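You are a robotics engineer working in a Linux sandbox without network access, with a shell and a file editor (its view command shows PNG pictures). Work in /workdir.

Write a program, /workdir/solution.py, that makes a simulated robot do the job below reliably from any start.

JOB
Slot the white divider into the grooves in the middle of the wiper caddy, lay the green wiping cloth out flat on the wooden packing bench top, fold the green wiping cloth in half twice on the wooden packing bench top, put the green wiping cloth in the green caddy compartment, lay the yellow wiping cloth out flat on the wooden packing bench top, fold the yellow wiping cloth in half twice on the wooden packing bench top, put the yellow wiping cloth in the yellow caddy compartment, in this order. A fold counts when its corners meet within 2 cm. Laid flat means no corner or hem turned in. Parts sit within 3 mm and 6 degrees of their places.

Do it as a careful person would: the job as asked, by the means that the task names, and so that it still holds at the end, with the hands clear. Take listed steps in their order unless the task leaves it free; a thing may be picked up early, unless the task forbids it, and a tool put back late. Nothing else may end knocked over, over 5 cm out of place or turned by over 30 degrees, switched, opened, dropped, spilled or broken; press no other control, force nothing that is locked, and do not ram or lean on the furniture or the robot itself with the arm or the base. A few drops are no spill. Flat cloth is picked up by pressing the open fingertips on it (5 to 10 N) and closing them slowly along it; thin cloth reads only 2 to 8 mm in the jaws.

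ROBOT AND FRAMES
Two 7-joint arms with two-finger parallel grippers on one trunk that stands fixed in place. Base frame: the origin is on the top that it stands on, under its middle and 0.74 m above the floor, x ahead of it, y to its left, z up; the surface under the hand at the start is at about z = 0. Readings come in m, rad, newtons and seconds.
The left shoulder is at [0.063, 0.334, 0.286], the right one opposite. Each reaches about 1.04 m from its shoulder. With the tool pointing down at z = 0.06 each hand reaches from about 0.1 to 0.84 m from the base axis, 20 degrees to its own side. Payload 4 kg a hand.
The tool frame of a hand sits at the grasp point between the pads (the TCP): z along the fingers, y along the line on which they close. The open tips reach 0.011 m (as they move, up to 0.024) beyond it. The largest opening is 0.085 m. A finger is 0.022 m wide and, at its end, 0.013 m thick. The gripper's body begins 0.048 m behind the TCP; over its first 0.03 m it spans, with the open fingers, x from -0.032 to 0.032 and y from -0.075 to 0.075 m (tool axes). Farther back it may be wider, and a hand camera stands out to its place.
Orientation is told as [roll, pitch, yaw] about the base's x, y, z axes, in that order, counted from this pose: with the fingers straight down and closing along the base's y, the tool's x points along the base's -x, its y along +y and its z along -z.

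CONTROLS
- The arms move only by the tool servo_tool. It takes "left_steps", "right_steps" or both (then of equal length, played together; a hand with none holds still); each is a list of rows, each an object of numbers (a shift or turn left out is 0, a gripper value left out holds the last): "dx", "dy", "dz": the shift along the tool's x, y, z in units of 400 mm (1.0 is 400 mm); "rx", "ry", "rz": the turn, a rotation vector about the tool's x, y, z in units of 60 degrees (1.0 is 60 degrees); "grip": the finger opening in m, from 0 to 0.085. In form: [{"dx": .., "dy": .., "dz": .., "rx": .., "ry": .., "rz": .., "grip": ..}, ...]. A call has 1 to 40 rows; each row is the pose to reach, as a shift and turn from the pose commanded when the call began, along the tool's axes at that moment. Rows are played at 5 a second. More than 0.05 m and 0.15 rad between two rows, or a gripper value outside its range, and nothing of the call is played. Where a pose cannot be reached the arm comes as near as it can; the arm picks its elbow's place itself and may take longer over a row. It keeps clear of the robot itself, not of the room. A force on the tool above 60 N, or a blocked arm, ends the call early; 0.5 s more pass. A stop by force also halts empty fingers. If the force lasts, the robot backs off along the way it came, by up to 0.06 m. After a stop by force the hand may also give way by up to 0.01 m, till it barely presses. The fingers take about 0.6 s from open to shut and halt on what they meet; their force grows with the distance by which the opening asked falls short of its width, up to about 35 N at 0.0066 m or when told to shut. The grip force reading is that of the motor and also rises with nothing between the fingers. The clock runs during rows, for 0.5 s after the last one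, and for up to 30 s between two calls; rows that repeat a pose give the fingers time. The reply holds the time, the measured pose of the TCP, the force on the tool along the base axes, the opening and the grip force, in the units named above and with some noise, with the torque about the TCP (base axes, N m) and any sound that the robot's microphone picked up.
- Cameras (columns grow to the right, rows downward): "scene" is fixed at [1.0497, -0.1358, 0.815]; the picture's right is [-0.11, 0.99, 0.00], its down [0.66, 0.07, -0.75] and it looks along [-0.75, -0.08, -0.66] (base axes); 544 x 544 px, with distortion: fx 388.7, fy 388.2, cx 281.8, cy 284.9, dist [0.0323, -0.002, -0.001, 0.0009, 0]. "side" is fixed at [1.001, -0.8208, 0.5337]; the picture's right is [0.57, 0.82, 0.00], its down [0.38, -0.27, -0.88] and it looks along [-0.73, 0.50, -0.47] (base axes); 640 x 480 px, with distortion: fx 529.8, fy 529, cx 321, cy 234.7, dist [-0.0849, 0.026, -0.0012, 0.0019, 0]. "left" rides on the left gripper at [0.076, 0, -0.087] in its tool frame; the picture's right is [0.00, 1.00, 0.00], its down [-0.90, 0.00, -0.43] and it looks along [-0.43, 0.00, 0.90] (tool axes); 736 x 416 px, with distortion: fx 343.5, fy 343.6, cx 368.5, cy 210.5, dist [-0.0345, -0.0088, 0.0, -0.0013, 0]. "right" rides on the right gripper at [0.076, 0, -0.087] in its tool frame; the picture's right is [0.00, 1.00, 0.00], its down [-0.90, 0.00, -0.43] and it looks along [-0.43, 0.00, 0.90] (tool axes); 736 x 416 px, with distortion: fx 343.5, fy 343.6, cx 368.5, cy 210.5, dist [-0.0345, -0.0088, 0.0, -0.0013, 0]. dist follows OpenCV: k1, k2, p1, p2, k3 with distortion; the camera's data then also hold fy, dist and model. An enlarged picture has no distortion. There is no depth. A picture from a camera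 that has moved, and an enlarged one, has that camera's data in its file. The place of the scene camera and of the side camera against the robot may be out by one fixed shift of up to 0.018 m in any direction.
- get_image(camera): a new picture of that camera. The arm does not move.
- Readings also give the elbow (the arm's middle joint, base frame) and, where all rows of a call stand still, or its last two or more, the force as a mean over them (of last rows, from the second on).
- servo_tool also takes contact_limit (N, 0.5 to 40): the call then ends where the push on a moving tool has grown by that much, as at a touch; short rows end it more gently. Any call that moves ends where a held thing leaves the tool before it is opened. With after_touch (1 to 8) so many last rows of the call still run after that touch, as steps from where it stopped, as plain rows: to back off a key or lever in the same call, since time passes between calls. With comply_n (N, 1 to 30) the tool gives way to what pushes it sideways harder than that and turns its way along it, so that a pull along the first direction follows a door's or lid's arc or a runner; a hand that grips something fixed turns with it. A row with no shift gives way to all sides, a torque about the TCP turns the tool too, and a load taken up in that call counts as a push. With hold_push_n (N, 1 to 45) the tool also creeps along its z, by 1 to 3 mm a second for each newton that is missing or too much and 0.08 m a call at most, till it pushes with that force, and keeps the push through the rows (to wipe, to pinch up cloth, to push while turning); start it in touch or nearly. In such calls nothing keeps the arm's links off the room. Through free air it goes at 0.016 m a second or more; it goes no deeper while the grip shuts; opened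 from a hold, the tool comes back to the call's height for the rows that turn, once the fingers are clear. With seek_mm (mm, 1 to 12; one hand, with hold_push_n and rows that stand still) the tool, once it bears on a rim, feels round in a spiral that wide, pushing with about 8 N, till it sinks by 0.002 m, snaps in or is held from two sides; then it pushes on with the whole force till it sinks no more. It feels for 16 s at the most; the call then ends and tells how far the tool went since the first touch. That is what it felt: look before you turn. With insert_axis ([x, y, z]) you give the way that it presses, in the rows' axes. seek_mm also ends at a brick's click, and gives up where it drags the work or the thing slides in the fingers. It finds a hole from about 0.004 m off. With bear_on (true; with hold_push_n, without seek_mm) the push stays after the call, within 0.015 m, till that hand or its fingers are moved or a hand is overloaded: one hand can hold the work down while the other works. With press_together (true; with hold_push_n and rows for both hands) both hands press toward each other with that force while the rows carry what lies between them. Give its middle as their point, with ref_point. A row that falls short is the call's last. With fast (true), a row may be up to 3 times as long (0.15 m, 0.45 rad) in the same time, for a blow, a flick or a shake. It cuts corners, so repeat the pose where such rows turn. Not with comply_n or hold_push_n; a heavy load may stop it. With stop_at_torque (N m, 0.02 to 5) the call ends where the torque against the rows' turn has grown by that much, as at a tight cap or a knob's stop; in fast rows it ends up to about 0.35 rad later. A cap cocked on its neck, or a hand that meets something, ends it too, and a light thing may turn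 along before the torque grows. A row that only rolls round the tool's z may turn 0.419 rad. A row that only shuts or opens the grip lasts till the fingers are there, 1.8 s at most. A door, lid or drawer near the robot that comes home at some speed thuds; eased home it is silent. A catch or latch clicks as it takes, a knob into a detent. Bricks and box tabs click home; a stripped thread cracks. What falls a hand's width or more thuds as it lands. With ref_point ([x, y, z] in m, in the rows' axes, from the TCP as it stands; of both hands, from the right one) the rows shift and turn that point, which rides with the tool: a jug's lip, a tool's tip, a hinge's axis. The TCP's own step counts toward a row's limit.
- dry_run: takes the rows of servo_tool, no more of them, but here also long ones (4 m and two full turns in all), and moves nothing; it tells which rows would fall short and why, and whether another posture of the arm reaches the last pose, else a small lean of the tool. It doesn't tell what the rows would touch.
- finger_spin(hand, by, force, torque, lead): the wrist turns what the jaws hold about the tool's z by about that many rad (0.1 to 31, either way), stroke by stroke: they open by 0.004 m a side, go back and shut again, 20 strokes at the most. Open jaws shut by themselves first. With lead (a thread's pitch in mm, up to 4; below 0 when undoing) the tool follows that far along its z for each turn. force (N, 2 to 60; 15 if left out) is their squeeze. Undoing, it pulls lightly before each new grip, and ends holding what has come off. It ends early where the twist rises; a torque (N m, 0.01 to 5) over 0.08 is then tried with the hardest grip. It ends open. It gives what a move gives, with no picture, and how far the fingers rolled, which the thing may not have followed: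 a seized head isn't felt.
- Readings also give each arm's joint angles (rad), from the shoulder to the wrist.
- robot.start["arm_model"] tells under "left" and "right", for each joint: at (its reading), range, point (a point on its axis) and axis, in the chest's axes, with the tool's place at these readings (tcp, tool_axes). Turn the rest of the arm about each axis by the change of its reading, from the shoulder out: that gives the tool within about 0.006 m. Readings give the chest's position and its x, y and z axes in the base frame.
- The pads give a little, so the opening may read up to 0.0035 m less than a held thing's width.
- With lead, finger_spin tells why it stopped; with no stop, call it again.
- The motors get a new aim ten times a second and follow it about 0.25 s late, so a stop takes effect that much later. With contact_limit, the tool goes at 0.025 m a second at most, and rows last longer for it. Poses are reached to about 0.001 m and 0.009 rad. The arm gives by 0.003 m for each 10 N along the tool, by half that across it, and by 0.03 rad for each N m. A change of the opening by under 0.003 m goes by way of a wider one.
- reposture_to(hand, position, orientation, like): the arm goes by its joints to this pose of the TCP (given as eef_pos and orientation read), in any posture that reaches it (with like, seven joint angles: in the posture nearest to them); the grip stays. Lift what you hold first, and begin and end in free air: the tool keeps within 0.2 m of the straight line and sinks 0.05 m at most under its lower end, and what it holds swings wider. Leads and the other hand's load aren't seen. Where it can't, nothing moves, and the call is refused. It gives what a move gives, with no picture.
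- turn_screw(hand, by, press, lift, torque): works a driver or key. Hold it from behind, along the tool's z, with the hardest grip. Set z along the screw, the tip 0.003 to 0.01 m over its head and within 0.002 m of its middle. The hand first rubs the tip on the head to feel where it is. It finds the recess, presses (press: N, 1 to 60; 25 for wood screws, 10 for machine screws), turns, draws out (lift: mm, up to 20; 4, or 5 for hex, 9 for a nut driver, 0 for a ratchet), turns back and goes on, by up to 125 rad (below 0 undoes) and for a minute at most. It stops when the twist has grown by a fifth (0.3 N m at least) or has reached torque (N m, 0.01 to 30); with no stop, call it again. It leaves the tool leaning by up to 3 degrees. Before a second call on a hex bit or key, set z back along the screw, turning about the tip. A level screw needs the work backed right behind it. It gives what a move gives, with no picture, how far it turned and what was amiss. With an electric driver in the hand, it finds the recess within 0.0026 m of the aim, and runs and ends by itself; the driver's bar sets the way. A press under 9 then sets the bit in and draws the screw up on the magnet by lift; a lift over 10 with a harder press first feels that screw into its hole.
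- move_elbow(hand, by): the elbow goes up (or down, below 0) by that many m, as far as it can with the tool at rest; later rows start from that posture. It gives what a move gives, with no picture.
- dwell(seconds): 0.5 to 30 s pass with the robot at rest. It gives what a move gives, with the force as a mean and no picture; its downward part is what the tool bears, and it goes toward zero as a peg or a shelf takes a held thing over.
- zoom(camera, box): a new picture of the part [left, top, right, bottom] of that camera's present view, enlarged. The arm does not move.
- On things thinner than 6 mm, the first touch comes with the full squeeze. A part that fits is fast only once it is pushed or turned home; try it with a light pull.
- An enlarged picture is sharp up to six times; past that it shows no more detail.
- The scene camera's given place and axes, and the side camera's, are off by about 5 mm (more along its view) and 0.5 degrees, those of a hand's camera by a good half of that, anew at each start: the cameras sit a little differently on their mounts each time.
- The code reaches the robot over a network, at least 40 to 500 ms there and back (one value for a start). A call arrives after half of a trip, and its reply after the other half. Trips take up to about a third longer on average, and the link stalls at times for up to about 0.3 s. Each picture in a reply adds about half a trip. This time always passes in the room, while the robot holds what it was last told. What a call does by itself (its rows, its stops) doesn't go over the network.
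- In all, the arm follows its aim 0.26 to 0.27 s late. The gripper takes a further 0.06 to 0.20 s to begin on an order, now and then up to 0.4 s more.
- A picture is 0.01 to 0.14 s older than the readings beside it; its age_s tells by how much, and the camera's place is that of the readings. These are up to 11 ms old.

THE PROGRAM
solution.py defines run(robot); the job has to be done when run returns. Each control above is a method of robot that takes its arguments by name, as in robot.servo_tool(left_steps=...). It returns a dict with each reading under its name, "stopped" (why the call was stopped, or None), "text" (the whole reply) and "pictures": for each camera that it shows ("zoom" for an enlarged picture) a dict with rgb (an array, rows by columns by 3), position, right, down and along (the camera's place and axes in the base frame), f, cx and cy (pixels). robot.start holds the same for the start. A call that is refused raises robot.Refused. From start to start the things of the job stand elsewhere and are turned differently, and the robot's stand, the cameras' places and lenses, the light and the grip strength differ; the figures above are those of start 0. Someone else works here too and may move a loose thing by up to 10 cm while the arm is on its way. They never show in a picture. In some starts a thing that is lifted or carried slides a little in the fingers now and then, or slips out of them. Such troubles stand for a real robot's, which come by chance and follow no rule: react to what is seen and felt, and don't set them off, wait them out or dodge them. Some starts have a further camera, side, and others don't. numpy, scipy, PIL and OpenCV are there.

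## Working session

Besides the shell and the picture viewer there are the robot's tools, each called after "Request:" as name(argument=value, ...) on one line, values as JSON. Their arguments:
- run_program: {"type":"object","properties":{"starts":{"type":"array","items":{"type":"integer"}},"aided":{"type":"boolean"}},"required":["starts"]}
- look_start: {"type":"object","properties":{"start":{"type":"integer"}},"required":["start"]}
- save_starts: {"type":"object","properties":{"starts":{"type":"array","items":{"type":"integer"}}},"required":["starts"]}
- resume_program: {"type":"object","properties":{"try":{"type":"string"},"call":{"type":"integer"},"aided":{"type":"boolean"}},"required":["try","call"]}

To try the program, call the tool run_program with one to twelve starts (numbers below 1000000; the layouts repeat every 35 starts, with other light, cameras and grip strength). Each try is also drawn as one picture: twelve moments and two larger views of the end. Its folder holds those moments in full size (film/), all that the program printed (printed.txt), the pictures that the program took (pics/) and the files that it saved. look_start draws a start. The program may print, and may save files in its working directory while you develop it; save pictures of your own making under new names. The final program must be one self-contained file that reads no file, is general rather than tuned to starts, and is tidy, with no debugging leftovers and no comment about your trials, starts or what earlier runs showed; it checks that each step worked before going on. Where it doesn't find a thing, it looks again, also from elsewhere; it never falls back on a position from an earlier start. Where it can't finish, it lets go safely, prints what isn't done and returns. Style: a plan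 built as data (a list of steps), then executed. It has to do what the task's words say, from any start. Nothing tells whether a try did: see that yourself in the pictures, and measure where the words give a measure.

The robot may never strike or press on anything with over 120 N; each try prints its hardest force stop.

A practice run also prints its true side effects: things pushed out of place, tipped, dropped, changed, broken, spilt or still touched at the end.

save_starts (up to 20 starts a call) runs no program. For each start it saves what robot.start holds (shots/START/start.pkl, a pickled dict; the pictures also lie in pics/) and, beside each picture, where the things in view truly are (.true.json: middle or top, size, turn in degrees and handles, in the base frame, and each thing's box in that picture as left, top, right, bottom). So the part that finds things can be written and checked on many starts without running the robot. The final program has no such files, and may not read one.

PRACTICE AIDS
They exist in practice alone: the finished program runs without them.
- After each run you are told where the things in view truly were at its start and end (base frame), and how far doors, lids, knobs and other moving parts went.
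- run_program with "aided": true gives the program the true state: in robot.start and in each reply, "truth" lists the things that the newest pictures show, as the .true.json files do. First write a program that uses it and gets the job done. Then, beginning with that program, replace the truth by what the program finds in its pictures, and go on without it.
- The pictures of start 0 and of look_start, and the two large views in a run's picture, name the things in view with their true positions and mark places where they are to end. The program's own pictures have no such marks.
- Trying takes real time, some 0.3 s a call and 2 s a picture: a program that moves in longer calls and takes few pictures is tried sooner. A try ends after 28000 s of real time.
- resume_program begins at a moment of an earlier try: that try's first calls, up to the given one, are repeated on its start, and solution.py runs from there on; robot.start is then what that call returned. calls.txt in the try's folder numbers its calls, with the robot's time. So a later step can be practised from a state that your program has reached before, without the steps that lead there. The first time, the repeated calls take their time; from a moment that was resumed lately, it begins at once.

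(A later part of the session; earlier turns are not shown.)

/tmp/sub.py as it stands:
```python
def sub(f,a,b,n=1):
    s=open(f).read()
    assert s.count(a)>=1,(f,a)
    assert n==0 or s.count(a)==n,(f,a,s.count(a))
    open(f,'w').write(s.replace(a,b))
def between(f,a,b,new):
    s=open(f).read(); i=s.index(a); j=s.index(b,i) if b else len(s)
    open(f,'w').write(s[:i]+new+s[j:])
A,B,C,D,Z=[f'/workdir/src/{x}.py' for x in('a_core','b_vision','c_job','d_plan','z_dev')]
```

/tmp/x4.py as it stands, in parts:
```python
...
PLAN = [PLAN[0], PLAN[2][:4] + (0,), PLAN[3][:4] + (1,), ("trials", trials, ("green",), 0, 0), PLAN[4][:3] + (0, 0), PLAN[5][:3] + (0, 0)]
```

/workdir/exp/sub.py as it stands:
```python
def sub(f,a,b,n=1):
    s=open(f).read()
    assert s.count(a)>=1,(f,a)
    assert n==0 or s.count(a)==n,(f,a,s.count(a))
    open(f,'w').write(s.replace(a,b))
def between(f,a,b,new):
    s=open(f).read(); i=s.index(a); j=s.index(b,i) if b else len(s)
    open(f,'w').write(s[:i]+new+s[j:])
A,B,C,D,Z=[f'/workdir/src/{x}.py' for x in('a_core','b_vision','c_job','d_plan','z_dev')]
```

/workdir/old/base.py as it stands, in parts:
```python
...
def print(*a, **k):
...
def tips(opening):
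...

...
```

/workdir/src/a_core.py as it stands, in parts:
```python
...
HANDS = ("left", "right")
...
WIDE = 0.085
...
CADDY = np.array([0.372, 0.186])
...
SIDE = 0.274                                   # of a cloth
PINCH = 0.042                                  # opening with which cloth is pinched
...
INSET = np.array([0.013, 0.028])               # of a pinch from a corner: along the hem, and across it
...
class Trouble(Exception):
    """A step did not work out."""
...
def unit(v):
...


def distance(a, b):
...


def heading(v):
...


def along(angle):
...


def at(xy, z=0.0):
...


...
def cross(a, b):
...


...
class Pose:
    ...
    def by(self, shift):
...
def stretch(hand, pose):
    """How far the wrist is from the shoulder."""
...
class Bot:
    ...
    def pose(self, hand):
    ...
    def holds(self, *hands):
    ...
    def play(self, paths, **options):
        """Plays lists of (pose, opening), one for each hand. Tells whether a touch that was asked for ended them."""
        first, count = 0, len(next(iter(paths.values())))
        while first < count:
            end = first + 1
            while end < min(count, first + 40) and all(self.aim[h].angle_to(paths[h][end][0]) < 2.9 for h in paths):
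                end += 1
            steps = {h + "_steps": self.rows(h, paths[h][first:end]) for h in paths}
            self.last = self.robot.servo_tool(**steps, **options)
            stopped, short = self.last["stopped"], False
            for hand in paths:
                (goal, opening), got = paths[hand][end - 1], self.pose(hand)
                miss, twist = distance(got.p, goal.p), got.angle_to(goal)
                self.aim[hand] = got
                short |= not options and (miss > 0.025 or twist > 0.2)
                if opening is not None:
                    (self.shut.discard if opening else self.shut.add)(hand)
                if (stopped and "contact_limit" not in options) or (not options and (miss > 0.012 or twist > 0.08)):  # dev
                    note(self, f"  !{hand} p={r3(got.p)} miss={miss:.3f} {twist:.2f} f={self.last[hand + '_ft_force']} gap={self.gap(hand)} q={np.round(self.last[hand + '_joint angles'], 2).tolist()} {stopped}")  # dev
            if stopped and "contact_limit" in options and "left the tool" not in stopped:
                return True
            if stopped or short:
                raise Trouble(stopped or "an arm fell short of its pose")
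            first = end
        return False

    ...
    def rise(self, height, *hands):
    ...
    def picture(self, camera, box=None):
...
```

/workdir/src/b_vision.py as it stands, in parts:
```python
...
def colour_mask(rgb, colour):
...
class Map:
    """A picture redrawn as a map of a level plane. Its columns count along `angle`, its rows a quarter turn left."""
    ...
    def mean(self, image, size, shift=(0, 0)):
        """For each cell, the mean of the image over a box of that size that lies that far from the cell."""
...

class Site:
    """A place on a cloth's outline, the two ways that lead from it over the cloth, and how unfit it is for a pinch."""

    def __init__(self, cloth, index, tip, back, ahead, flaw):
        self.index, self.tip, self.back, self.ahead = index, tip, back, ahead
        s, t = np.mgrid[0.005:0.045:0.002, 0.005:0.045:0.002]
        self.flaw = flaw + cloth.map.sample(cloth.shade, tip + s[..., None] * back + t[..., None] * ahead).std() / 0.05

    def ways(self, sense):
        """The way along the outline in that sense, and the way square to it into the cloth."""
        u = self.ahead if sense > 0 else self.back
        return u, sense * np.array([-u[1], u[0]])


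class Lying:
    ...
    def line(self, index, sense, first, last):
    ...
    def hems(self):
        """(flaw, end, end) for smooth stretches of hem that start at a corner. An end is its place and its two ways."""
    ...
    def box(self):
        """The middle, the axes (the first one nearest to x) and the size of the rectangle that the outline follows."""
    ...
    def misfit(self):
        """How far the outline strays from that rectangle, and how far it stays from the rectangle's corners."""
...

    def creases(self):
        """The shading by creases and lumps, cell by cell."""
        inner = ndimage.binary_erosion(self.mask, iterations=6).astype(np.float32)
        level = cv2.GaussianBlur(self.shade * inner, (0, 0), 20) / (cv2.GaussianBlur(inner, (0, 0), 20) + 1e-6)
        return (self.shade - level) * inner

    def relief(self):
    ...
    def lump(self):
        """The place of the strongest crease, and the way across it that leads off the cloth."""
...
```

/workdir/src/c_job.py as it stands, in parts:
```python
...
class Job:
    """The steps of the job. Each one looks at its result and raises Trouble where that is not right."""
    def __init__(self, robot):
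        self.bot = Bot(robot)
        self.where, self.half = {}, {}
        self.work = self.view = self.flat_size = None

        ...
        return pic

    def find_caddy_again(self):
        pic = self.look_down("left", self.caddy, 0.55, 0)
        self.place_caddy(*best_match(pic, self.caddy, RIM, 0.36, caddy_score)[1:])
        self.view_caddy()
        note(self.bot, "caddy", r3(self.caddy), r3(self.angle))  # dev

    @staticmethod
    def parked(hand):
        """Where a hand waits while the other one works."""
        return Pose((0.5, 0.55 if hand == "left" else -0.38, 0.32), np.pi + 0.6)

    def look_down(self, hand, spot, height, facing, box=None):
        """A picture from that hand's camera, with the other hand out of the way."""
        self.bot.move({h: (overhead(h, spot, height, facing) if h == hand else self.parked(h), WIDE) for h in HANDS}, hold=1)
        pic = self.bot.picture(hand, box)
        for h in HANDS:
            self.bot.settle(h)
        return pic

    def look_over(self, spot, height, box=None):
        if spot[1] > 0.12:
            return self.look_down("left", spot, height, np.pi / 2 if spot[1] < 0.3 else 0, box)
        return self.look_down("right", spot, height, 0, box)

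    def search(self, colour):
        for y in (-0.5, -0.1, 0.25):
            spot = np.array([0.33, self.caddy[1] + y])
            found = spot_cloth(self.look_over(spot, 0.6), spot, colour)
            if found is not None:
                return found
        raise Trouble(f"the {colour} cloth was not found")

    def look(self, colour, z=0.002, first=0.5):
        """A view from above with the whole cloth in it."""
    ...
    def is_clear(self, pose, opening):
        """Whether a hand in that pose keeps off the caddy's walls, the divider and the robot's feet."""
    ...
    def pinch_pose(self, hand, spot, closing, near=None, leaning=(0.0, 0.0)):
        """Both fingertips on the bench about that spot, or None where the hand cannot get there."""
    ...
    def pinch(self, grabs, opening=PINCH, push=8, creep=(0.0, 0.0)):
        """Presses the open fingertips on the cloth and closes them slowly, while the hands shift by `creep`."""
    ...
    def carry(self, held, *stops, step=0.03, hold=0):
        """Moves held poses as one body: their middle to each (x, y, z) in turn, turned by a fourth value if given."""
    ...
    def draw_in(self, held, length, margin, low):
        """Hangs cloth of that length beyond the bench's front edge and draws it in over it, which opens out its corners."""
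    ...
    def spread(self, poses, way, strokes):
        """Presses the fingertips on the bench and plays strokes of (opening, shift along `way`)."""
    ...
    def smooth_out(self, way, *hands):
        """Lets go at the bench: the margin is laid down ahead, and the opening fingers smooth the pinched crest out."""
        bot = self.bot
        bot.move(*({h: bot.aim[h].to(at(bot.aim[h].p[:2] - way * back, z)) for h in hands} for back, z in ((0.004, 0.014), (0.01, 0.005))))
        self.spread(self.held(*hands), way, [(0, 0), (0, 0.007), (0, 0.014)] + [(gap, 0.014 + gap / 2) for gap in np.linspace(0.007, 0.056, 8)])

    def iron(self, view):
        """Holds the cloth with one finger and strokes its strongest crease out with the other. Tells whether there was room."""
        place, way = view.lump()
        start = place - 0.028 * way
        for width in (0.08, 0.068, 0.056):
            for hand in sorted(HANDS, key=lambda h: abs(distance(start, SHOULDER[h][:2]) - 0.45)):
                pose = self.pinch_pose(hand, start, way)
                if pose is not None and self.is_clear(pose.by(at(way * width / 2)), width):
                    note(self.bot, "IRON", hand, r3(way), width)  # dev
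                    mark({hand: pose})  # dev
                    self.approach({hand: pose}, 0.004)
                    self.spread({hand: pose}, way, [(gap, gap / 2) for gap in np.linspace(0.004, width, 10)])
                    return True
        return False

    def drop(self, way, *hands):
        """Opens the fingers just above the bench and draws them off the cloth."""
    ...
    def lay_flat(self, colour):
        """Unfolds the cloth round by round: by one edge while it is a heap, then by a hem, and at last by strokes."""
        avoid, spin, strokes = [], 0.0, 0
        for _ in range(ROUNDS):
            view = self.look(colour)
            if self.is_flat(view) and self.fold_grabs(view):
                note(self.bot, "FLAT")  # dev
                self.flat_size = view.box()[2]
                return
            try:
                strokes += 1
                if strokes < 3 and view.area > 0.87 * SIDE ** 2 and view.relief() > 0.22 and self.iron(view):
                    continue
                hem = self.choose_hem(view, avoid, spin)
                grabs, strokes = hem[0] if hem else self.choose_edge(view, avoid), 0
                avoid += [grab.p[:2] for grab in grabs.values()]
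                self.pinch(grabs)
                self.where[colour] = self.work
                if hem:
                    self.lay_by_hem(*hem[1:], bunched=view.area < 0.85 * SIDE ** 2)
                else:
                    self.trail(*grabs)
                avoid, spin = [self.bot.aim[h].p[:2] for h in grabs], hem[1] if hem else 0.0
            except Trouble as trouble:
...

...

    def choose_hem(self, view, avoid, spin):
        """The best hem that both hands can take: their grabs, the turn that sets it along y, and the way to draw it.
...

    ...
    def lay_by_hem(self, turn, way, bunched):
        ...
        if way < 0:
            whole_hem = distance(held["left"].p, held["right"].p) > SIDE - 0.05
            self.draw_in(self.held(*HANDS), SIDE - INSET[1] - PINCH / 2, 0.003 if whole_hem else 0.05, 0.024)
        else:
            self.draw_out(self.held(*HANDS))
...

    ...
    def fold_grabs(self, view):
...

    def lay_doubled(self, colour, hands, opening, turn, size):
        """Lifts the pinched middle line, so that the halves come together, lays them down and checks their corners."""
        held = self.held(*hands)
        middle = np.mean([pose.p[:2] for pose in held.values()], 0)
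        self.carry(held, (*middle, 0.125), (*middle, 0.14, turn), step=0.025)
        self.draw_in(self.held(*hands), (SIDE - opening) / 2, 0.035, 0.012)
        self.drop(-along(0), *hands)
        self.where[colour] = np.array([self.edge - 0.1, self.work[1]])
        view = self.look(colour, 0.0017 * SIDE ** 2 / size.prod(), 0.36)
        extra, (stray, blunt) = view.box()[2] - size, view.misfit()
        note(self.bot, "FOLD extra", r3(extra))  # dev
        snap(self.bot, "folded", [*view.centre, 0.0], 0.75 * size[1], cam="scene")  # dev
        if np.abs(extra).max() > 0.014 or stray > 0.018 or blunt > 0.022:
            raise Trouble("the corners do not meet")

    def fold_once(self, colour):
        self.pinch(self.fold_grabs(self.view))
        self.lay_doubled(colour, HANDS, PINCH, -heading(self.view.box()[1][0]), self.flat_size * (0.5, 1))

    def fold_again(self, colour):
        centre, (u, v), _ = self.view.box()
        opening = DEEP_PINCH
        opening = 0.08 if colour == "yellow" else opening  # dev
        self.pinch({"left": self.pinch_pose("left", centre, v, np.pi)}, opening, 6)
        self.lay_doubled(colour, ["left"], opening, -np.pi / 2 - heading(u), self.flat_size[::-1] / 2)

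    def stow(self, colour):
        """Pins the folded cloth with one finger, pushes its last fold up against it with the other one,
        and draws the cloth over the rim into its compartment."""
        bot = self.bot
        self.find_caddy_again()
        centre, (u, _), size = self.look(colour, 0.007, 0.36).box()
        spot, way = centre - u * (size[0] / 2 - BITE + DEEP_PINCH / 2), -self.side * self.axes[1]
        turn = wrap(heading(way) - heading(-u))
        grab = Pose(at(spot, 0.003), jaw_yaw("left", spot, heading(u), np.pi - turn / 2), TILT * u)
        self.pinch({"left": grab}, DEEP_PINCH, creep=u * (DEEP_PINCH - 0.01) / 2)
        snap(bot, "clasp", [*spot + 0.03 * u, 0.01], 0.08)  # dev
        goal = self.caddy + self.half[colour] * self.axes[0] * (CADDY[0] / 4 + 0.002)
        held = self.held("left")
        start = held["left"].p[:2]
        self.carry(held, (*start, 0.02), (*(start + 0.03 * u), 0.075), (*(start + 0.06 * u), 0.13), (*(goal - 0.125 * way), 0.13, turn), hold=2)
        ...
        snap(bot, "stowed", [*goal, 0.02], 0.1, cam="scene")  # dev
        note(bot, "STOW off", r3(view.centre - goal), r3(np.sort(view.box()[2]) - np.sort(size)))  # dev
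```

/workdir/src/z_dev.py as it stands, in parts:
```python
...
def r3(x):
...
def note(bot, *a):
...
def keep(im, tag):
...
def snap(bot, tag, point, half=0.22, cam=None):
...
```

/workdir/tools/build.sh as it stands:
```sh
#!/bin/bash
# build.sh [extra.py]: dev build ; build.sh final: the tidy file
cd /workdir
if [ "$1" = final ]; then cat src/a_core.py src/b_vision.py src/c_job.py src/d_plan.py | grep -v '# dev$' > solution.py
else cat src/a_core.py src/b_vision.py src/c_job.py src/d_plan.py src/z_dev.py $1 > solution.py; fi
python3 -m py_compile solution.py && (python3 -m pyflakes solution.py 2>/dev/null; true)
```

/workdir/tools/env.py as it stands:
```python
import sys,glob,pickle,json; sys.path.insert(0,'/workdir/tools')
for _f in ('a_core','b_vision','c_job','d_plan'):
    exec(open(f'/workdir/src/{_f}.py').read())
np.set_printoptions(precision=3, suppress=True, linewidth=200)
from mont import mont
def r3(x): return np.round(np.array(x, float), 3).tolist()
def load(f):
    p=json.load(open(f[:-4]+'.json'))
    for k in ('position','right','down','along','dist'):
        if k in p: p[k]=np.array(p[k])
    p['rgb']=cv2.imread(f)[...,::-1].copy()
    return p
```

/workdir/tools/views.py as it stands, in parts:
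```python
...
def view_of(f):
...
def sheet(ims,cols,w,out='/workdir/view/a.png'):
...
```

```bash
cd /workdir; tools/show.sh 045 266 6 14; python3 tools/trans.py 028 029 033 043 | fold -w 230
```

```text
('P', 0) c1.3 s0 22>43 | c1.4 s0 44>32 | c1.6 s0 34>31 | c1.6 s0 35>22 | c1.7 s0 29>32 | c1.8 s0 30>24 | c1.8 s0 32>53 | c1.8 s0 42>42 | c1.8 s0 27>39 | c1.9 s0 25>48 | c2.0 s0 46>58 | c2.1 s0 26>27! | c2.1 s0 33>32! | c2.1 s0 25>
51 | c2.1 s0 28>48 | c2.2 s0 29>58 | c2.3 s0 23>41 | c2.4 s0 28>54 | c2.6 s0 26>38 | c2.6 s0 28>30 | c2.7 s0 22>39 | c2.9 s0 25>28 | c3.0 s0 26>27! | c3.1 s0 27>57 | c3.4 s0 36>41 | c3.4 s0 24>32 | c3.5 s0 32>22 | c3.8 s0 37>30 | 
c3.9 s0 27>23 | c4.2 s0 33>54 | c5.1 s0 29>44
('R', -1) c1.3 s27 96>101 | c1.4 s27 95>97 | c1.4 s26 98>97 | c1.5 s27 82>76 | c2.0 s27 94>43! | c2.1 s27 78>71! | c2.1 s26 99>100 | c2.1 s28 94>98 | c2.2 s23 95>99 | c2.3 s27 91>99 | c2.4 s27 99>91 | c2.4 s28 94>98 | c2.5 s27 92>
85 | c2.5 s25 89>103 | c2.7 s26 86>77 | c2.7 s28 86>76 | c2.7 s26 59>101 | c2.8 s26 103>103 | c2.8 s27 89>98 | c2.8 s26 75>93 | c3.0 s26 99>94 | c3.1 s26 96>94 | c3.1 s22 57>97 | c3.2 s27 93>92 | c3.2 s27 97>103 | c3.2 s27 91>98 |
 c3.2 s21 76>99 | c3.3 s21 70>85 | c3.3 s25 53>88 | c3.4 s27 67>98 | c3.4 s25 74>95 | c3.5 s24 97>89 | c3.6 s26 99>99 | c3.8 s22 93>96 | c4.0 s22 72>96 | c4.1 s25 92>92 | c4.2 s26 85>99 | c4.4 s22 92>94 | c4.4 s19 89>88 | c4.6 s21
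 43>82 | c4.6 s22 60>93 | c5.1 s27 50>49 | c5.2 s21 68>96 | c5.5 s27 54>50 | c5.8 s20 71>45! | c5.9 s13 48>78 | c6.4 s14 60>72 | c6.4 s26 54>73 | c6.7 s16 45>46! | c6.8 s13 32>31! | c7.0 s23 30>32 | c7.3 s18 35>35! | c7.3 s23 58>8
1 | c7.7 s13 27>31 | c8.1 s25 32>83 | c8.1 s24 32>34 | c9.0 s18 39>61 | c10.0 s14 31>60 | c10.1 s16 37>60 | c10.2 s18 48>80 | c10.5 s15 38>45 | c10.9 s17 35>35! | c11.0 s14 46>67 | c11.5 s11 32>33! | c12.4 s16 31>35!
('R', 1) c2.5 s27 97>98 | c2.6 s27 76>92 | c2.7 s27 98>82 | c2.8 s27 95>91 | c2.9 s27 97>95! | c3.0 s27 83>102 | c3.1 s27 88>94 | c3.1 s27 91>91 | c3.2 s27 85>86 | c3.2 s26 88>92 | c3.3 s27 82>95 | c3.5 s27 73>89 | c3.7 s26 96>99 
| c3.7 s26 81>96 | c3.8 s26 77>86 | c3.9 s27 76>87 | c4.2 s25 80>97 | c4.4 s26 94>76! | c4.6 s23 41>40! | c5.2 s25 58>95 | c5.8 s16 61>89 | c6.1 s27 41>41! | c6.3 s23 45>59 | c6.4 s24 49>65 | c6.8 s14 48>70 | c7.1 s18 40>37 | c7.3
 s24 43>77 | c7.6 s22 39>39 | c7.7 s15 41>41 | c8.0 s17 42>75 | c9.0 s18 51>48 | c9.8 s20 41>74 | c9.9 s13 39>55 | c11.7 s20 43>68
```

View /workdir/view/a.png

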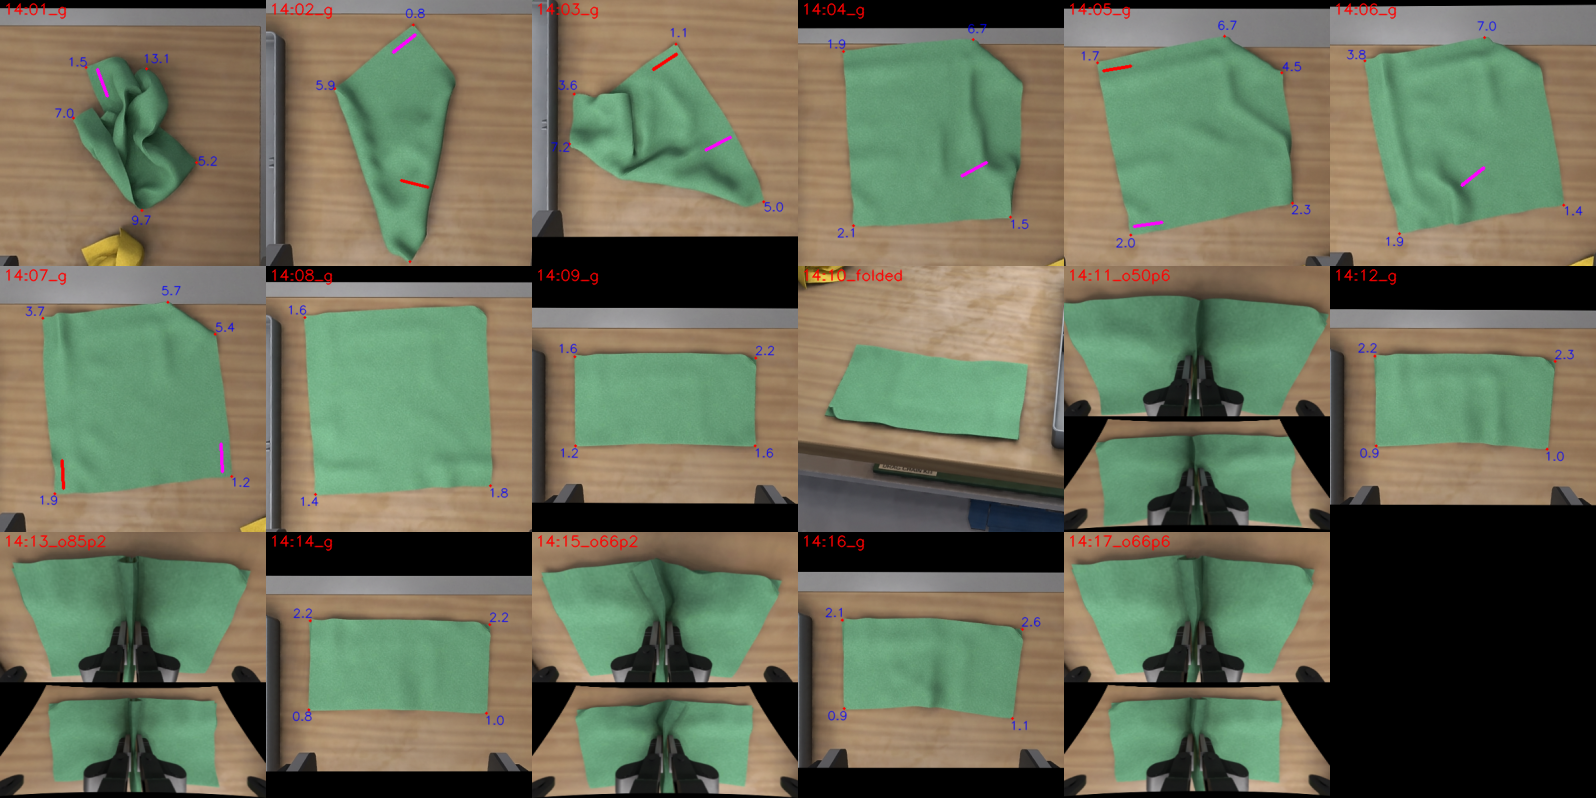

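```bash
cd /workdir
python3 - <<'E'
exec(open('/tmp/sub.py').read())
sub(B,'''    def creases(self):''','''    def tips(self):
        """(shortfall, place, way out) for each corner of a squarish cloth: by how much it stays behind the lines of its hems."""
        centre, axes, size = self.box()
        found = []
        for signs in ((1, 1), (1, -1), (-1, 1), (-1, -1)):
            way = unit(signs @ axes)
            index = int(np.argmin(np.linalg.norm(self.outline - centre - size / 2 * signs @ axes, axis=1)))
            (a, u, _), (b, v, _) = self.line(index, -1, 14, 44), self.line(index, 1, 14, 44)
            tip = a + u * cross(b - a, v) / (cross(u, v) + 1e-12)
            found.append((float(np.linalg.norm(self.outline - tip, axis=1).min()), self.outline[index], way))
        return sorted(found, key=lambda f: -f[0])

    def creases(self):''')
E
python3 - <<'E'
exec(open('/workdir/tools/views.py').read())
ims=[]
for f in sorted(glob.glob('/workdir/runs/04[345]_*/w*.pkl')):
    v,pic=view_of(f)
    if v.area<0.93*SIDE**2 or v.misfit()[1]>0.02: continue
    T=v.tips(); print(f[14:], r3([t[0]*1000 for t in T]), r3(v.misfit()))
    for t in T[:2]:
        im=np.ascontiguousarray(Map(pic,t[1]-0.01*t[2],0.002,0.03,0.0003).rgb[...,::-1].transpose(1,0,2)[::-1,::-1])
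        cv2.putText(im,f"{f.split('start')[1][:-4]} {t[0]*1000:.1f}",(2,20),0,0.7,(255,0,0),2); ims.append(im)
sheet(ims,10,160)
E
```

```text
043_start10/w06.pkl [3.772, 2.116, 1.092, 0.418] [0.005, 0.005]
043_start8/w07.pkl [4.994, 3.727, 1.092, 0.741] [0.006, 0.007]
043_start8/w27.pkl [7.352, 1.49, 1.392, 0.764] [0.011, 0.014]
043_start8/w29.pkl [2.971, 2.807, 2.493, 0.175] [0.005, 0.007]
043_start9/w05.pkl [9.995, 3.185, 2.556, 0.696] [0.015, 0.015]
043_start9/w07.pkl [4.001, 3.539, 3.149, 1.263] [0.019, 0.009]
044_start8/w10.pkl [3.89, 1.672, 0.269, 0.257] [0.006, 0.006]
045_start14/w08.pkl [11.237, 2.708, 0.455, 0.374] [0.006, 0.009]
045_start9/w10.pkl [8.867, 3.472, 3.379, 0.388] [0.014, 0.019]
045_start9/w13.pkl [3.745, 2.692, 2.625, 1.05] [0.009, 0.013]
045_start9/w14.pkl [3.995, 3.827, 1.821, 1.222] [0.012, 0.014]
```

View /workdir/view/a.png

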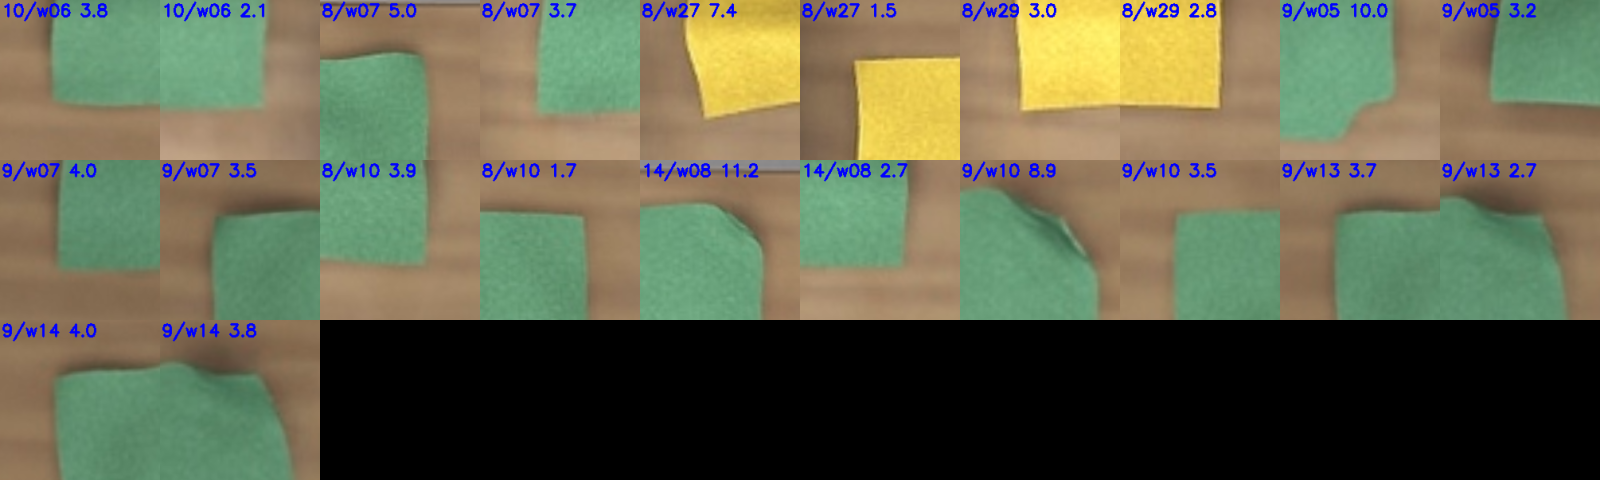

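```bash
cd /workdir; python3 - <<'E'
exec(open('/tmp/sub.py').read())
sub(B,'''    def tips(self):''','''    def corner_gap(self, size):
        """How far apart the corners of a cloth are that was folded to that size, with its fold toward the robot.
        The longer half sticks out by half of their distance, and a half that lies askew by all of it."""
        centre, axes, seen = self.box()
        x, y = ((self.outline - centre) @ axes.T).T
        longer, wider = x.max() + seen[0] / 2 - size[0], np.ptp(y[x > seen[0] / 2 - 0.04]) - size[1]
        return float(np.hypot(2 * max(longer - 0.003, 0), max(wider - 0.002, 0)))

    def tips(self):''')
sub(B,'''class Site:''','''def strip_ends(pic, colour, centre, v):
    """How far a pinched strip reaches from that centre along v and against it, near its open hems."""
    m = Map(pic, centre + 0.04 * np.array([v[1], -v[0]]), 0.003, (0.16, 0.012), angle=heading(v))
    places = (m.xy[0, (colour_mask(m.rgb, colour) & m.seen).mean(0) > 0.5] - centre) @ v
    return places.max(initial=0), -places.min(initial=0)


class Site:''')
sub(A,'''            if stopped and "contact_limit" in options and "left the tool" not in stopped:
                return True
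''','''            if stopped and "left the tool" in stopped:
                if not self.shut & set(paths):
                    first = 1 + min(range(first, end), key=lambda k: sum(distance(paths[h][k][0].p, self.aim[h].p) for h in paths))
                    continue
            elif stopped and "contact_limit" in options:
                return True
''')
sub(C,'''        self.spread(self.held(*hands), way, [(0, 0), (0, 0.007), (0, 0.014)] + [(gap, 0.014 + gap / 2) for gap in np.linspace(0.007, 0.056, 8)])
''','''        strokes = [(0, 0), (0, 0.007), (0, 0.014)] + [(gap, 0.014 + gap / 2) for gap in np.linspace(0.007, 0.056, 8)]
        room = max(s for s in np.linspace(0, 1, 6) if not s or all(stretch(h, bot.aim[h].by(at(way * 0.04 * s))) > 0.235 for h in hands))
        self.spread(self.held(*hands), way, [(gap, shift * room) for gap, shift in strokes])
''')
sub(C,'''    def iron(self, view):
        """Holds the cloth with one finger and strokes its strongest crease out with the other. Tells whether there was room."""
        place, way = view.lump()
''','''    def iron(self, place, way):
        """Holds the cloth with one finger and strokes a crease out with the other one. Tells whether there was room."""
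''')
sub(C,'''                if pose is not None and self.is_clear(pose.by(at(way * width / 2)), width):
''','''                end = pose and pose.by(at(way * width / 2))
                if pose and self.is_clear(end, width) and 0.245 < stretch(hand, end) < 0.725:
''')
sub(C,'''                if strokes < 3 and view.area > 0.87 * SIDE ** 2 and view.relief() > 0.22 and self.iron(view):
                    continue
''','''                crease = strokes < 3 and self.choose_crease(view)
                if crease and self.iron(*crease):
                    continue
''')
between(C,'    @staticmethod\n    def is_flat','    def choose_hem','''    @staticmethod
    def is_flat(view):
        size, (stray, blunt) = view.box()[2], view.misfit()
        square = np.abs(size - SIDE).max() < 0.012 and np.ptp(size) < 0.009 and stray < 0.009 and blunt < 0.011
        return square and view.tips()[0][0] < 0.0065 and view.relief() < 0.3

    @staticmethod
    def choose_crease(view):
        """The place of a crease or a curled corner that a stroke may take out, and the stroke's way, or None."""
        if view.area < 0.88 * SIDE ** 2 or view.box()[2].min() < SIDE - 0.035:
            return None
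        (missing, tip, out), (place, way) = view.tips()[0], view.lump()
        if view.relief() > 0.22:
            at_corner = missing > 0.0065 and distance(place, tip) < 0.035
            outward = np.linalg.norm(view.outline - place - 0.03 * way, axis=1).min() < 0.035
            return (place, out) if at_corner else (place, way) if outward and view.misfit()[1] < 0.04 else None
        return (tip - 0.01 * out, out) if 0.0065 < missing < 0.016 and view.misfit()[0] < 0.012 else None

''')
sub(C,'''            whole_hem = distance(held["left"].p, held["right"].p) > SIDE - 0.05
            self.draw_in(self.held(*HANDS), SIDE - INSET[1] - PINCH / 2, 0.003 if whole_hem else 0.05, 0.024)
''','''            unheld = max(SIDE - 2 * INSET[0] - distance(held["left"].p, held["right"].p), 0)
            self.draw_in(self.held(*HANDS), SIDE - INSET[1] - PINCH / 2, 0.003 + 0.25 * unheld, 0.024)
''')
between(C,'    def lay_doubled(self','    def stow(self','''    def lay_doubled(self, colour, hands, opening, turn, size):
        """Lifts the pinched middle line, so that the halves come together, lays them down and checks their corners."""
        held = self.held(*hands)
        middle = np.mean([pose.p[:2] for pose in held.values()], 0)
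        self.carry(held, (*middle, 0.125), (*middle, 0.14, turn), step=0.025)
        self.draw_in(self.held(*hands), (SIDE - opening) / 2, 0.035, 0.012)
        self.drop(-along(0), *hands)
        self.where[colour] = np.array([self.edge - 0.1, self.work[1]])
        view = self.look(colour, 0.0017 * SIDE ** 2 / size.prod(), 0.36)
        note(self.bot, "FOLD extra", r3(view.box()[2] - size), "gap", r3(view.corner_gap(size)))  # dev
        snap(self.bot, "folded", [*view.centre, 0.0], 0.75 * size[1], cam="scene")  # dev
        if view.corner_gap(size) > CORNER_GAP or (view.box()[2] - size).min() < -0.014 or view.misfit()[1] > 0.02:
            raise Trouble("the corners do not meet")

    def fold_once(self, colour):
        _, (u, _), size = self.view.box()
        self.pinch(self.fold_grabs(self.view))
        self.lay_doubled(colour, HANDS, PINCH, -heading(u), size * (0.5, 1))

    def fold_again(self, colour):
        """Pinches the strip's middle till both layers have come along, which shows in its ends, and doubles it."""
        bot, size = self.bot, self.view.box()[2]
        for opening, push in DEEP_PINCHES:
            if self.view.relief() > 0.25 and self.iron(*self.view.lump()):
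                self.look(colour, 0.0034, 0.36)
            centre, (u, v), _ = self.view.box()
            if self.view.corner_gap(size) > CORNER_GAP:
                break
            with suppress(Trouble):
                self.pinch({"left": self.pinch_pose("left", centre, v, np.pi)}, opening, push)
            if bot.holds("left"):
                ends = strip_ends(bot.picture("left"), colour, bot.aim["left"].p[:2], v)
                note(bot, "ENDS", opening, push, r3(ends), "shrink", r3(size[1] - sum(ends)))  # dev
                keep(cv2.resize(bot.picture("left")["rgb"][..., ::-1], (400, 400)), "ends")  # dev
                if size[1] - sum(ends) > 0.45 * opening and abs(ends[0] - ends[1]) < 0.008:
                    return self.lay_doubled(colour, ["left"], opening, -np.pi / 2 - heading(u), size[::-1] * (0.5, 1))
                self.spread(self.held("left"), v, [(gap, 0) for gap in np.linspace(0, min(opening + 0.006, WIDE), 11)])
            bot.rise(0.12, "left")
            self.look(colour, 0.0034, 0.36)
        raise Trouble("the two layers did not come up together")

''')
sub(C,'''                self.flat_size = view.box()[2]
''','')
sub(C,'self.work = self.view = self.flat_size = None','self.work = self.view = None')
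sub(C,'''        note(bot, "STOW off", r3(view.centre - goal), r3(np.sort(view.box()[2]) - np.sort(size)))  # dev
''','''        note(bot, "STOW off", r3(view.centre - goal), r3(view.box()[2][::-1] - size), r3(np.abs((view.outline - goal) @ self.axes.T).max(0)))  # dev
        if np.abs((view.outline - goal) @ self.axes.T).max() > CADDY[1] / 2:
            raise Trouble("the cloth is not inside its compartment")
        if (view.box()[2][::-1] - size).max() > 0.012 or view.misfit()[0] > 0.02:
            raise Trouble("the fold has come apart")
''')
sub(A,'''BITE = ''','''DEEP_PINCHES = ((0.066, 4), (0.075, 2), (0.066, 7), (0.085, 3), (0.075, 10))  # openings and pushes, tried in turn
CORNER_GAP = 0.016                             # that a fold may show
BITE = ''')
E
python3 - <<'E'
exec(open('/workdir/tools/views.py').read())
for f,size in (('043_start8/w08',(0.1365,0.27)),('043_start8/w10',(0.135,0.138)),('043_start8/w30',(0.1365,0.274)),('043_start8/w32',(0.1365,0.138)),('043_start10/w07',(0.137,0.274)),('045_start14/w09',(0.136,0.269)),('045_start14/w16',(0.138,0.27))):
    v,_=view_of(f'runs/{f}.pkl'); print(f, r3(v.box()[2]), r3(v.corner_gap(size)), r3(v.misfit()))
for f in sorted(glob.glob('runs/045_start14/p*.pkl')):
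    pic,c,u,v=pickle.load(open(f,'rb')); pic['rgb']=cv2.imdecode(pic['rgb'],1); print(r3(strip_ends(pic,'green',c,v)))
for f in sorted(glob.glob('/workdir/runs/04[34]_*/w*.pkl')):
    v,_=view_of(f)
    if v.area>0.87*SIDE**2: print(f[14:], Job.is_flat(v), Job.choose_crease(v) is not None, end='; ')
E
cat > /tmp/x3.py <<'E'
# dev limits
for k in range(2, 10): PLAN[k] = PLAN[k][:4] + (min(PLAN[k][4], 1) if k not in (2, 6) else 0,)
ROUNDS = 16
_look = Job.look
def _limited(self, *a, **k):
    if self.bot.last["time_s"] > LIMIT: raise SystemError("dev time limit")
    return _look(self, *a, **k)
Job.look = _limited
LIMIT = 800
E
tools/build.sh /tmp/x3.py
```

```text
043_start8/w08 [0.138, 0.269] 0.003 [0.005, 0.005]
043_start8/w10 [0.13, 0.133] 0.0 [0.01, 0.013]
043_start8/w30 [0.139, 0.274] 0.002 [0.008, 0.006]
043_start8/w32 [0.138, 0.152] 0.022 [0.015, 0.015]
043_start10/w07 [0.137, 0.273] 0.0 [0.004, 0.005]
045_start14/w09 [0.138, 0.27] 0.001 [0.007, 0.007]
045_start14/w16 [0.139, 0.262] 0.0 [0.009, 0.007]
[0.124, 0.128]
[0.106, 0.107]
[0.111, 0.113]
[0.108, 0.112]
043_start10/w06.pkl True False; 043_start7/w04.pkl False True; 043_start7/w05.pkl False True; 043_start7/w11.pkl False False; 043_start8/w03.pkl False True; 043_start8/w04.pkl False False; 043_start8/w05.pkl False True; 043_start8/w06.pkl False True; 043_start8/w07.pkl True False; 043_start8/w27.pkl False True; 043_start8/w28.pkl False True; 043_start8/w29.pkl True False; 043_start8/w38.pkl False True; 043_start8/w39.pkl False True; 043_start8/w40.pkl False True; 043_start8/w42.pkl False True; 043_start8/w43.pkl False True; 043_start8/w44.pkl False True; 043_start8/w45.pkl False True; 043_start9/w05.pkl False False; 043_start9/w06.pkl False False; 043_start9/w07.pkl False True; 043_start9/w10.pkl False False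; 043_start9/w11.pkl False False; 044_start8/w01.pkl False False; 044_start8/w10.pkl True False; 044_start8/w19.pkl False True; 044_start8/w28.pkl False False; 
```

Request:
run_program(starts=[7,9,10,2], aided=true)

```text
start 7: the program ran to its end; ended at 825 s after 288 calls; force stops 0; side effects: none; picture: runs/046_start7/film.png
truly, at the start (base frame, m): white divider middle [0.409, 0.136, 0.018], turned -32.0 degrees; green wiping cloth middle [0.369, -0.745, 0.014]; wooden packing bench top top [0.17, -0.225, 0.0], turned -90.0 degrees; green caddy compartment top [0.44, -0.085, 0.004], turned 90.0 degrees; yellow wiping cloth middle [0.117, -0.687, 0.021]; yellow caddy compartment top [0.25, -0.085, 0.004], turned 90.0 degrees; wiper caddy middle [0.345, -0.085, 0.02], turned 90.0 degrees
truly, at the end (base frame, m): white divider middle [0.346, -0.084, 0.022], turned -90.0 degrees; green wiping cloth middle [0.438, 0.181, 0.004]; wooden packing bench top top [0.17, -0.225, 0.0], turned -90.0 degrees; green caddy compartment top [0.441, -0.083, 0.004], turned 90.0 degrees; yellow wiping cloth middle [0.117, -0.687, 0.021]; yellow caddy compartment top [0.251, -0.083, 0.004], turned 90.0 degrees; wiper caddy middle [0.346, -0.083, 0.02], turned 90.0 degrees; short black tube middle [0.261, 0.53, 0.063], turned 90.0 degrees; short silver tube middle [0.203, 0.53, 0.063], turned 90.0 degrees
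truly, parts that move: filler tool head slides from 0 (shut) to 40 (open) mm: 0 at the start, 0 to 0 on the way, 0 at the end; filler carriage slides from 0 (shut) to 407 (open) mm: 0 at the start, 0 to 0 on the way, 0 at the end
Could not fold the green cloth in half again: the corners do not meet.
EXC SystemError('dev time limit')

start 9: the program ran to its end; ended at 618 s after 237 calls; force stops 0; side effects: none; picture: runs/046_start9/film.png
truly, at the start (base frame, m): white divider middle [0.322, 0.161, 0.018], turned 14.0 degrees; green wiping cloth middle [0.395, -0.728, 0.021]; wooden packing bench top top [0.17, -0.225, 0.0], turned -90.0 degrees; green caddy compartment top [0.44, -0.085, 0.004], turned 90.0 degrees; yellow wiping cloth middle [0.138, -0.714, 0.02]; yellow caddy compartment top [0.25, -0.085, 0.004], turned 90.0 degrees; wiper caddy middle [0.345, -0.085, 0.02], turned 90.0 degrees
truly, at the end (base frame, m): white divider middle [0.346, -0.084, 0.022], turned -90.0 degrees; green wiping cloth middle [0.477, 0.195, 0.011]; wooden packing bench top top [0.17, -0.225, 0.0], turned -90.0 degrees; green caddy compartment top [0.441, -0.085, 0.004], turned 90.0 degrees; yellow wiping cloth middle [0.138, -0.714, 0.02]; yellow caddy compartment top [0.251, -0.084, 0.004], turned 90.0 degrees; short black tube middle [0.261, 0.53, 0.063], turned 90.0 degrees; filler tool head middle [0.139, 0.65, 0.249], slid to 0.0 (shut 0.0, open 0.04); short silver tube middle [0.203, 0.53, 0.063], turned 90.0 degrees
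truly, parts that move: filler tool head slides from 0 (shut) to 40 (open) mm: 0 at the start, 0 to 0 on the way, 0 at the end
Could not fold the green cloth in half again: the corners do not meet.
Could not fold the green cloth in half again: the corners do not meet.
Not done: fold the green cloth in half again
Not done: put the green cloth in its compartment
Not done: lay the yellow cloth out flat
Not done: fold the yellow cloth in half
Not done: fold the yellow cloth in half again
Not done: put the yellow cloth in its compartment

start 10: the program ran to its end; ended at 830 s after 318 calls; force stops 0; side effects: none; picture: runs/046_start10/film.png
truly, at the start (base frame, m): white divider middle [0.465, 0.15, 0.018], turned -115.0 degrees; green wiping cloth middle [0.418, -0.704, 0.019]; wooden packing bench top top [0.17, -0.225, 0.0], turned -90.0 degrees; green caddy compartment top [0.44, -0.085, 0.004], turned 90.0 degrees; yellow wiping cloth middle [0.157, -0.677, 0.021]; yellow caddy compartment top [0.25, -0.085, 0.004], turned 90.0 degrees; wiper caddy middle [0.345, -0.085, 0.02], turned 90.0 degrees
truly, at the end (base frame, m): white divider middle [0.346, -0.081, 0.022], turned 90.0 degrees; green wiping cloth middle [0.441, -0.079, 0.012]; wooden packing bench top top [0.17, -0.225, 0.0], turned -90.0 degrees; green caddy compartment top [0.441, -0.082, 0.004], turned 90.0 degrees; yellow wiping cloth middle [0.255, -0.079, 0.012]; yellow caddy compartment top [0.251, -0.082, 0.004], turned 90.0 degrees; wiper caddy middle [0.346, -0.082, 0.02], turned 90.0 degrees; guide trough middle [0.298, -0.085, -0.2], turned 90.0 degrees; chain kit board middle [0.31, -0.085, -0.215], turned 90.0 degrees; white crossbar middle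 [0.402, -0.111, -0.199], turned 90.0 degrees; white crossbar middle [0.402, -0.163, -0.199], turned 86.0 degrees; white crossbar middle [0.402, -0.059, -0.199], turned 93.0 degrees; white crossbar middle [0.402, -0.215, -0.199], turned 93.0 degrees; white crossbar middle [0.402, -0.007, -0.199], turned 86.0 degrees; white crossbar middle [0.402, 0.045, -0.199], turned 90.0 degrees
truly, parts that move: filler tool head slides from 0 (shut) to 40 (open) mm: 0 at the start, 0 to 0 on the way, 0 at the end; filler carriage slides from 0 (shut) to 407 (open) mm: 0 at the start, 0 to 0 on the way, 0 at the end
EXC SystemError('dev time limit')

start 2: the program ran to its end; ended at 326 s after 120 calls; force stops 0; side effects: none; picture: runs/046_start2/film.png
truly, at the start (base frame, m): white divider middle [0.364, 0.065, 0.018], turned 8.0 degrees; green wiping cloth middle [0.444, -0.721, 0.02]; wooden packing bench top top [0.17, -0.225, 0.0], turned -90.0 degrees; green caddy compartment top [0.44, -0.085, 0.004], turned 90.0 degrees; yellow wiping cloth middle [0.168, -0.684, 0.021]; yellow caddy compartment top [0.25, -0.085, 0.004], turned 90.0 degrees; wiper caddy middle [0.345, -0.085, 0.02], turned 90.0 degrees
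truly, at the end (base frame, m): white divider middle [0.347, -0.085, 0.022], turned -90.0 degrees; green wiping cloth middle [0.395, 0.201, 0.002]; wooden packing bench top top [0.17, -0.225, 0.0], turned -90.0 degrees; green caddy compartment top [0.442, -0.084, 0.004], turned 90.0 degrees; yellow wiping cloth middle [0.168, -0.684, 0.021]; yellow caddy compartment top [0.252, -0.084, 0.004], turned 90.0 degrees
Could not slot the divider into the caddy: the divider did not go down in its grooves.
Could not lay the green cloth out flat: row 1 steps farther than a row can; nothing moved.
Not done: lay the green cloth out flat
Not done: fold the green cloth in half
Not done: fold the green cloth in half again
Not done: put the green cloth in its compartment
Not done: lay the yellow cloth out flat
Not done: fold the yellow cloth in half
Not done: fold the yellow cloth in half again
Not done: put the yellow cloth in its compartment
```

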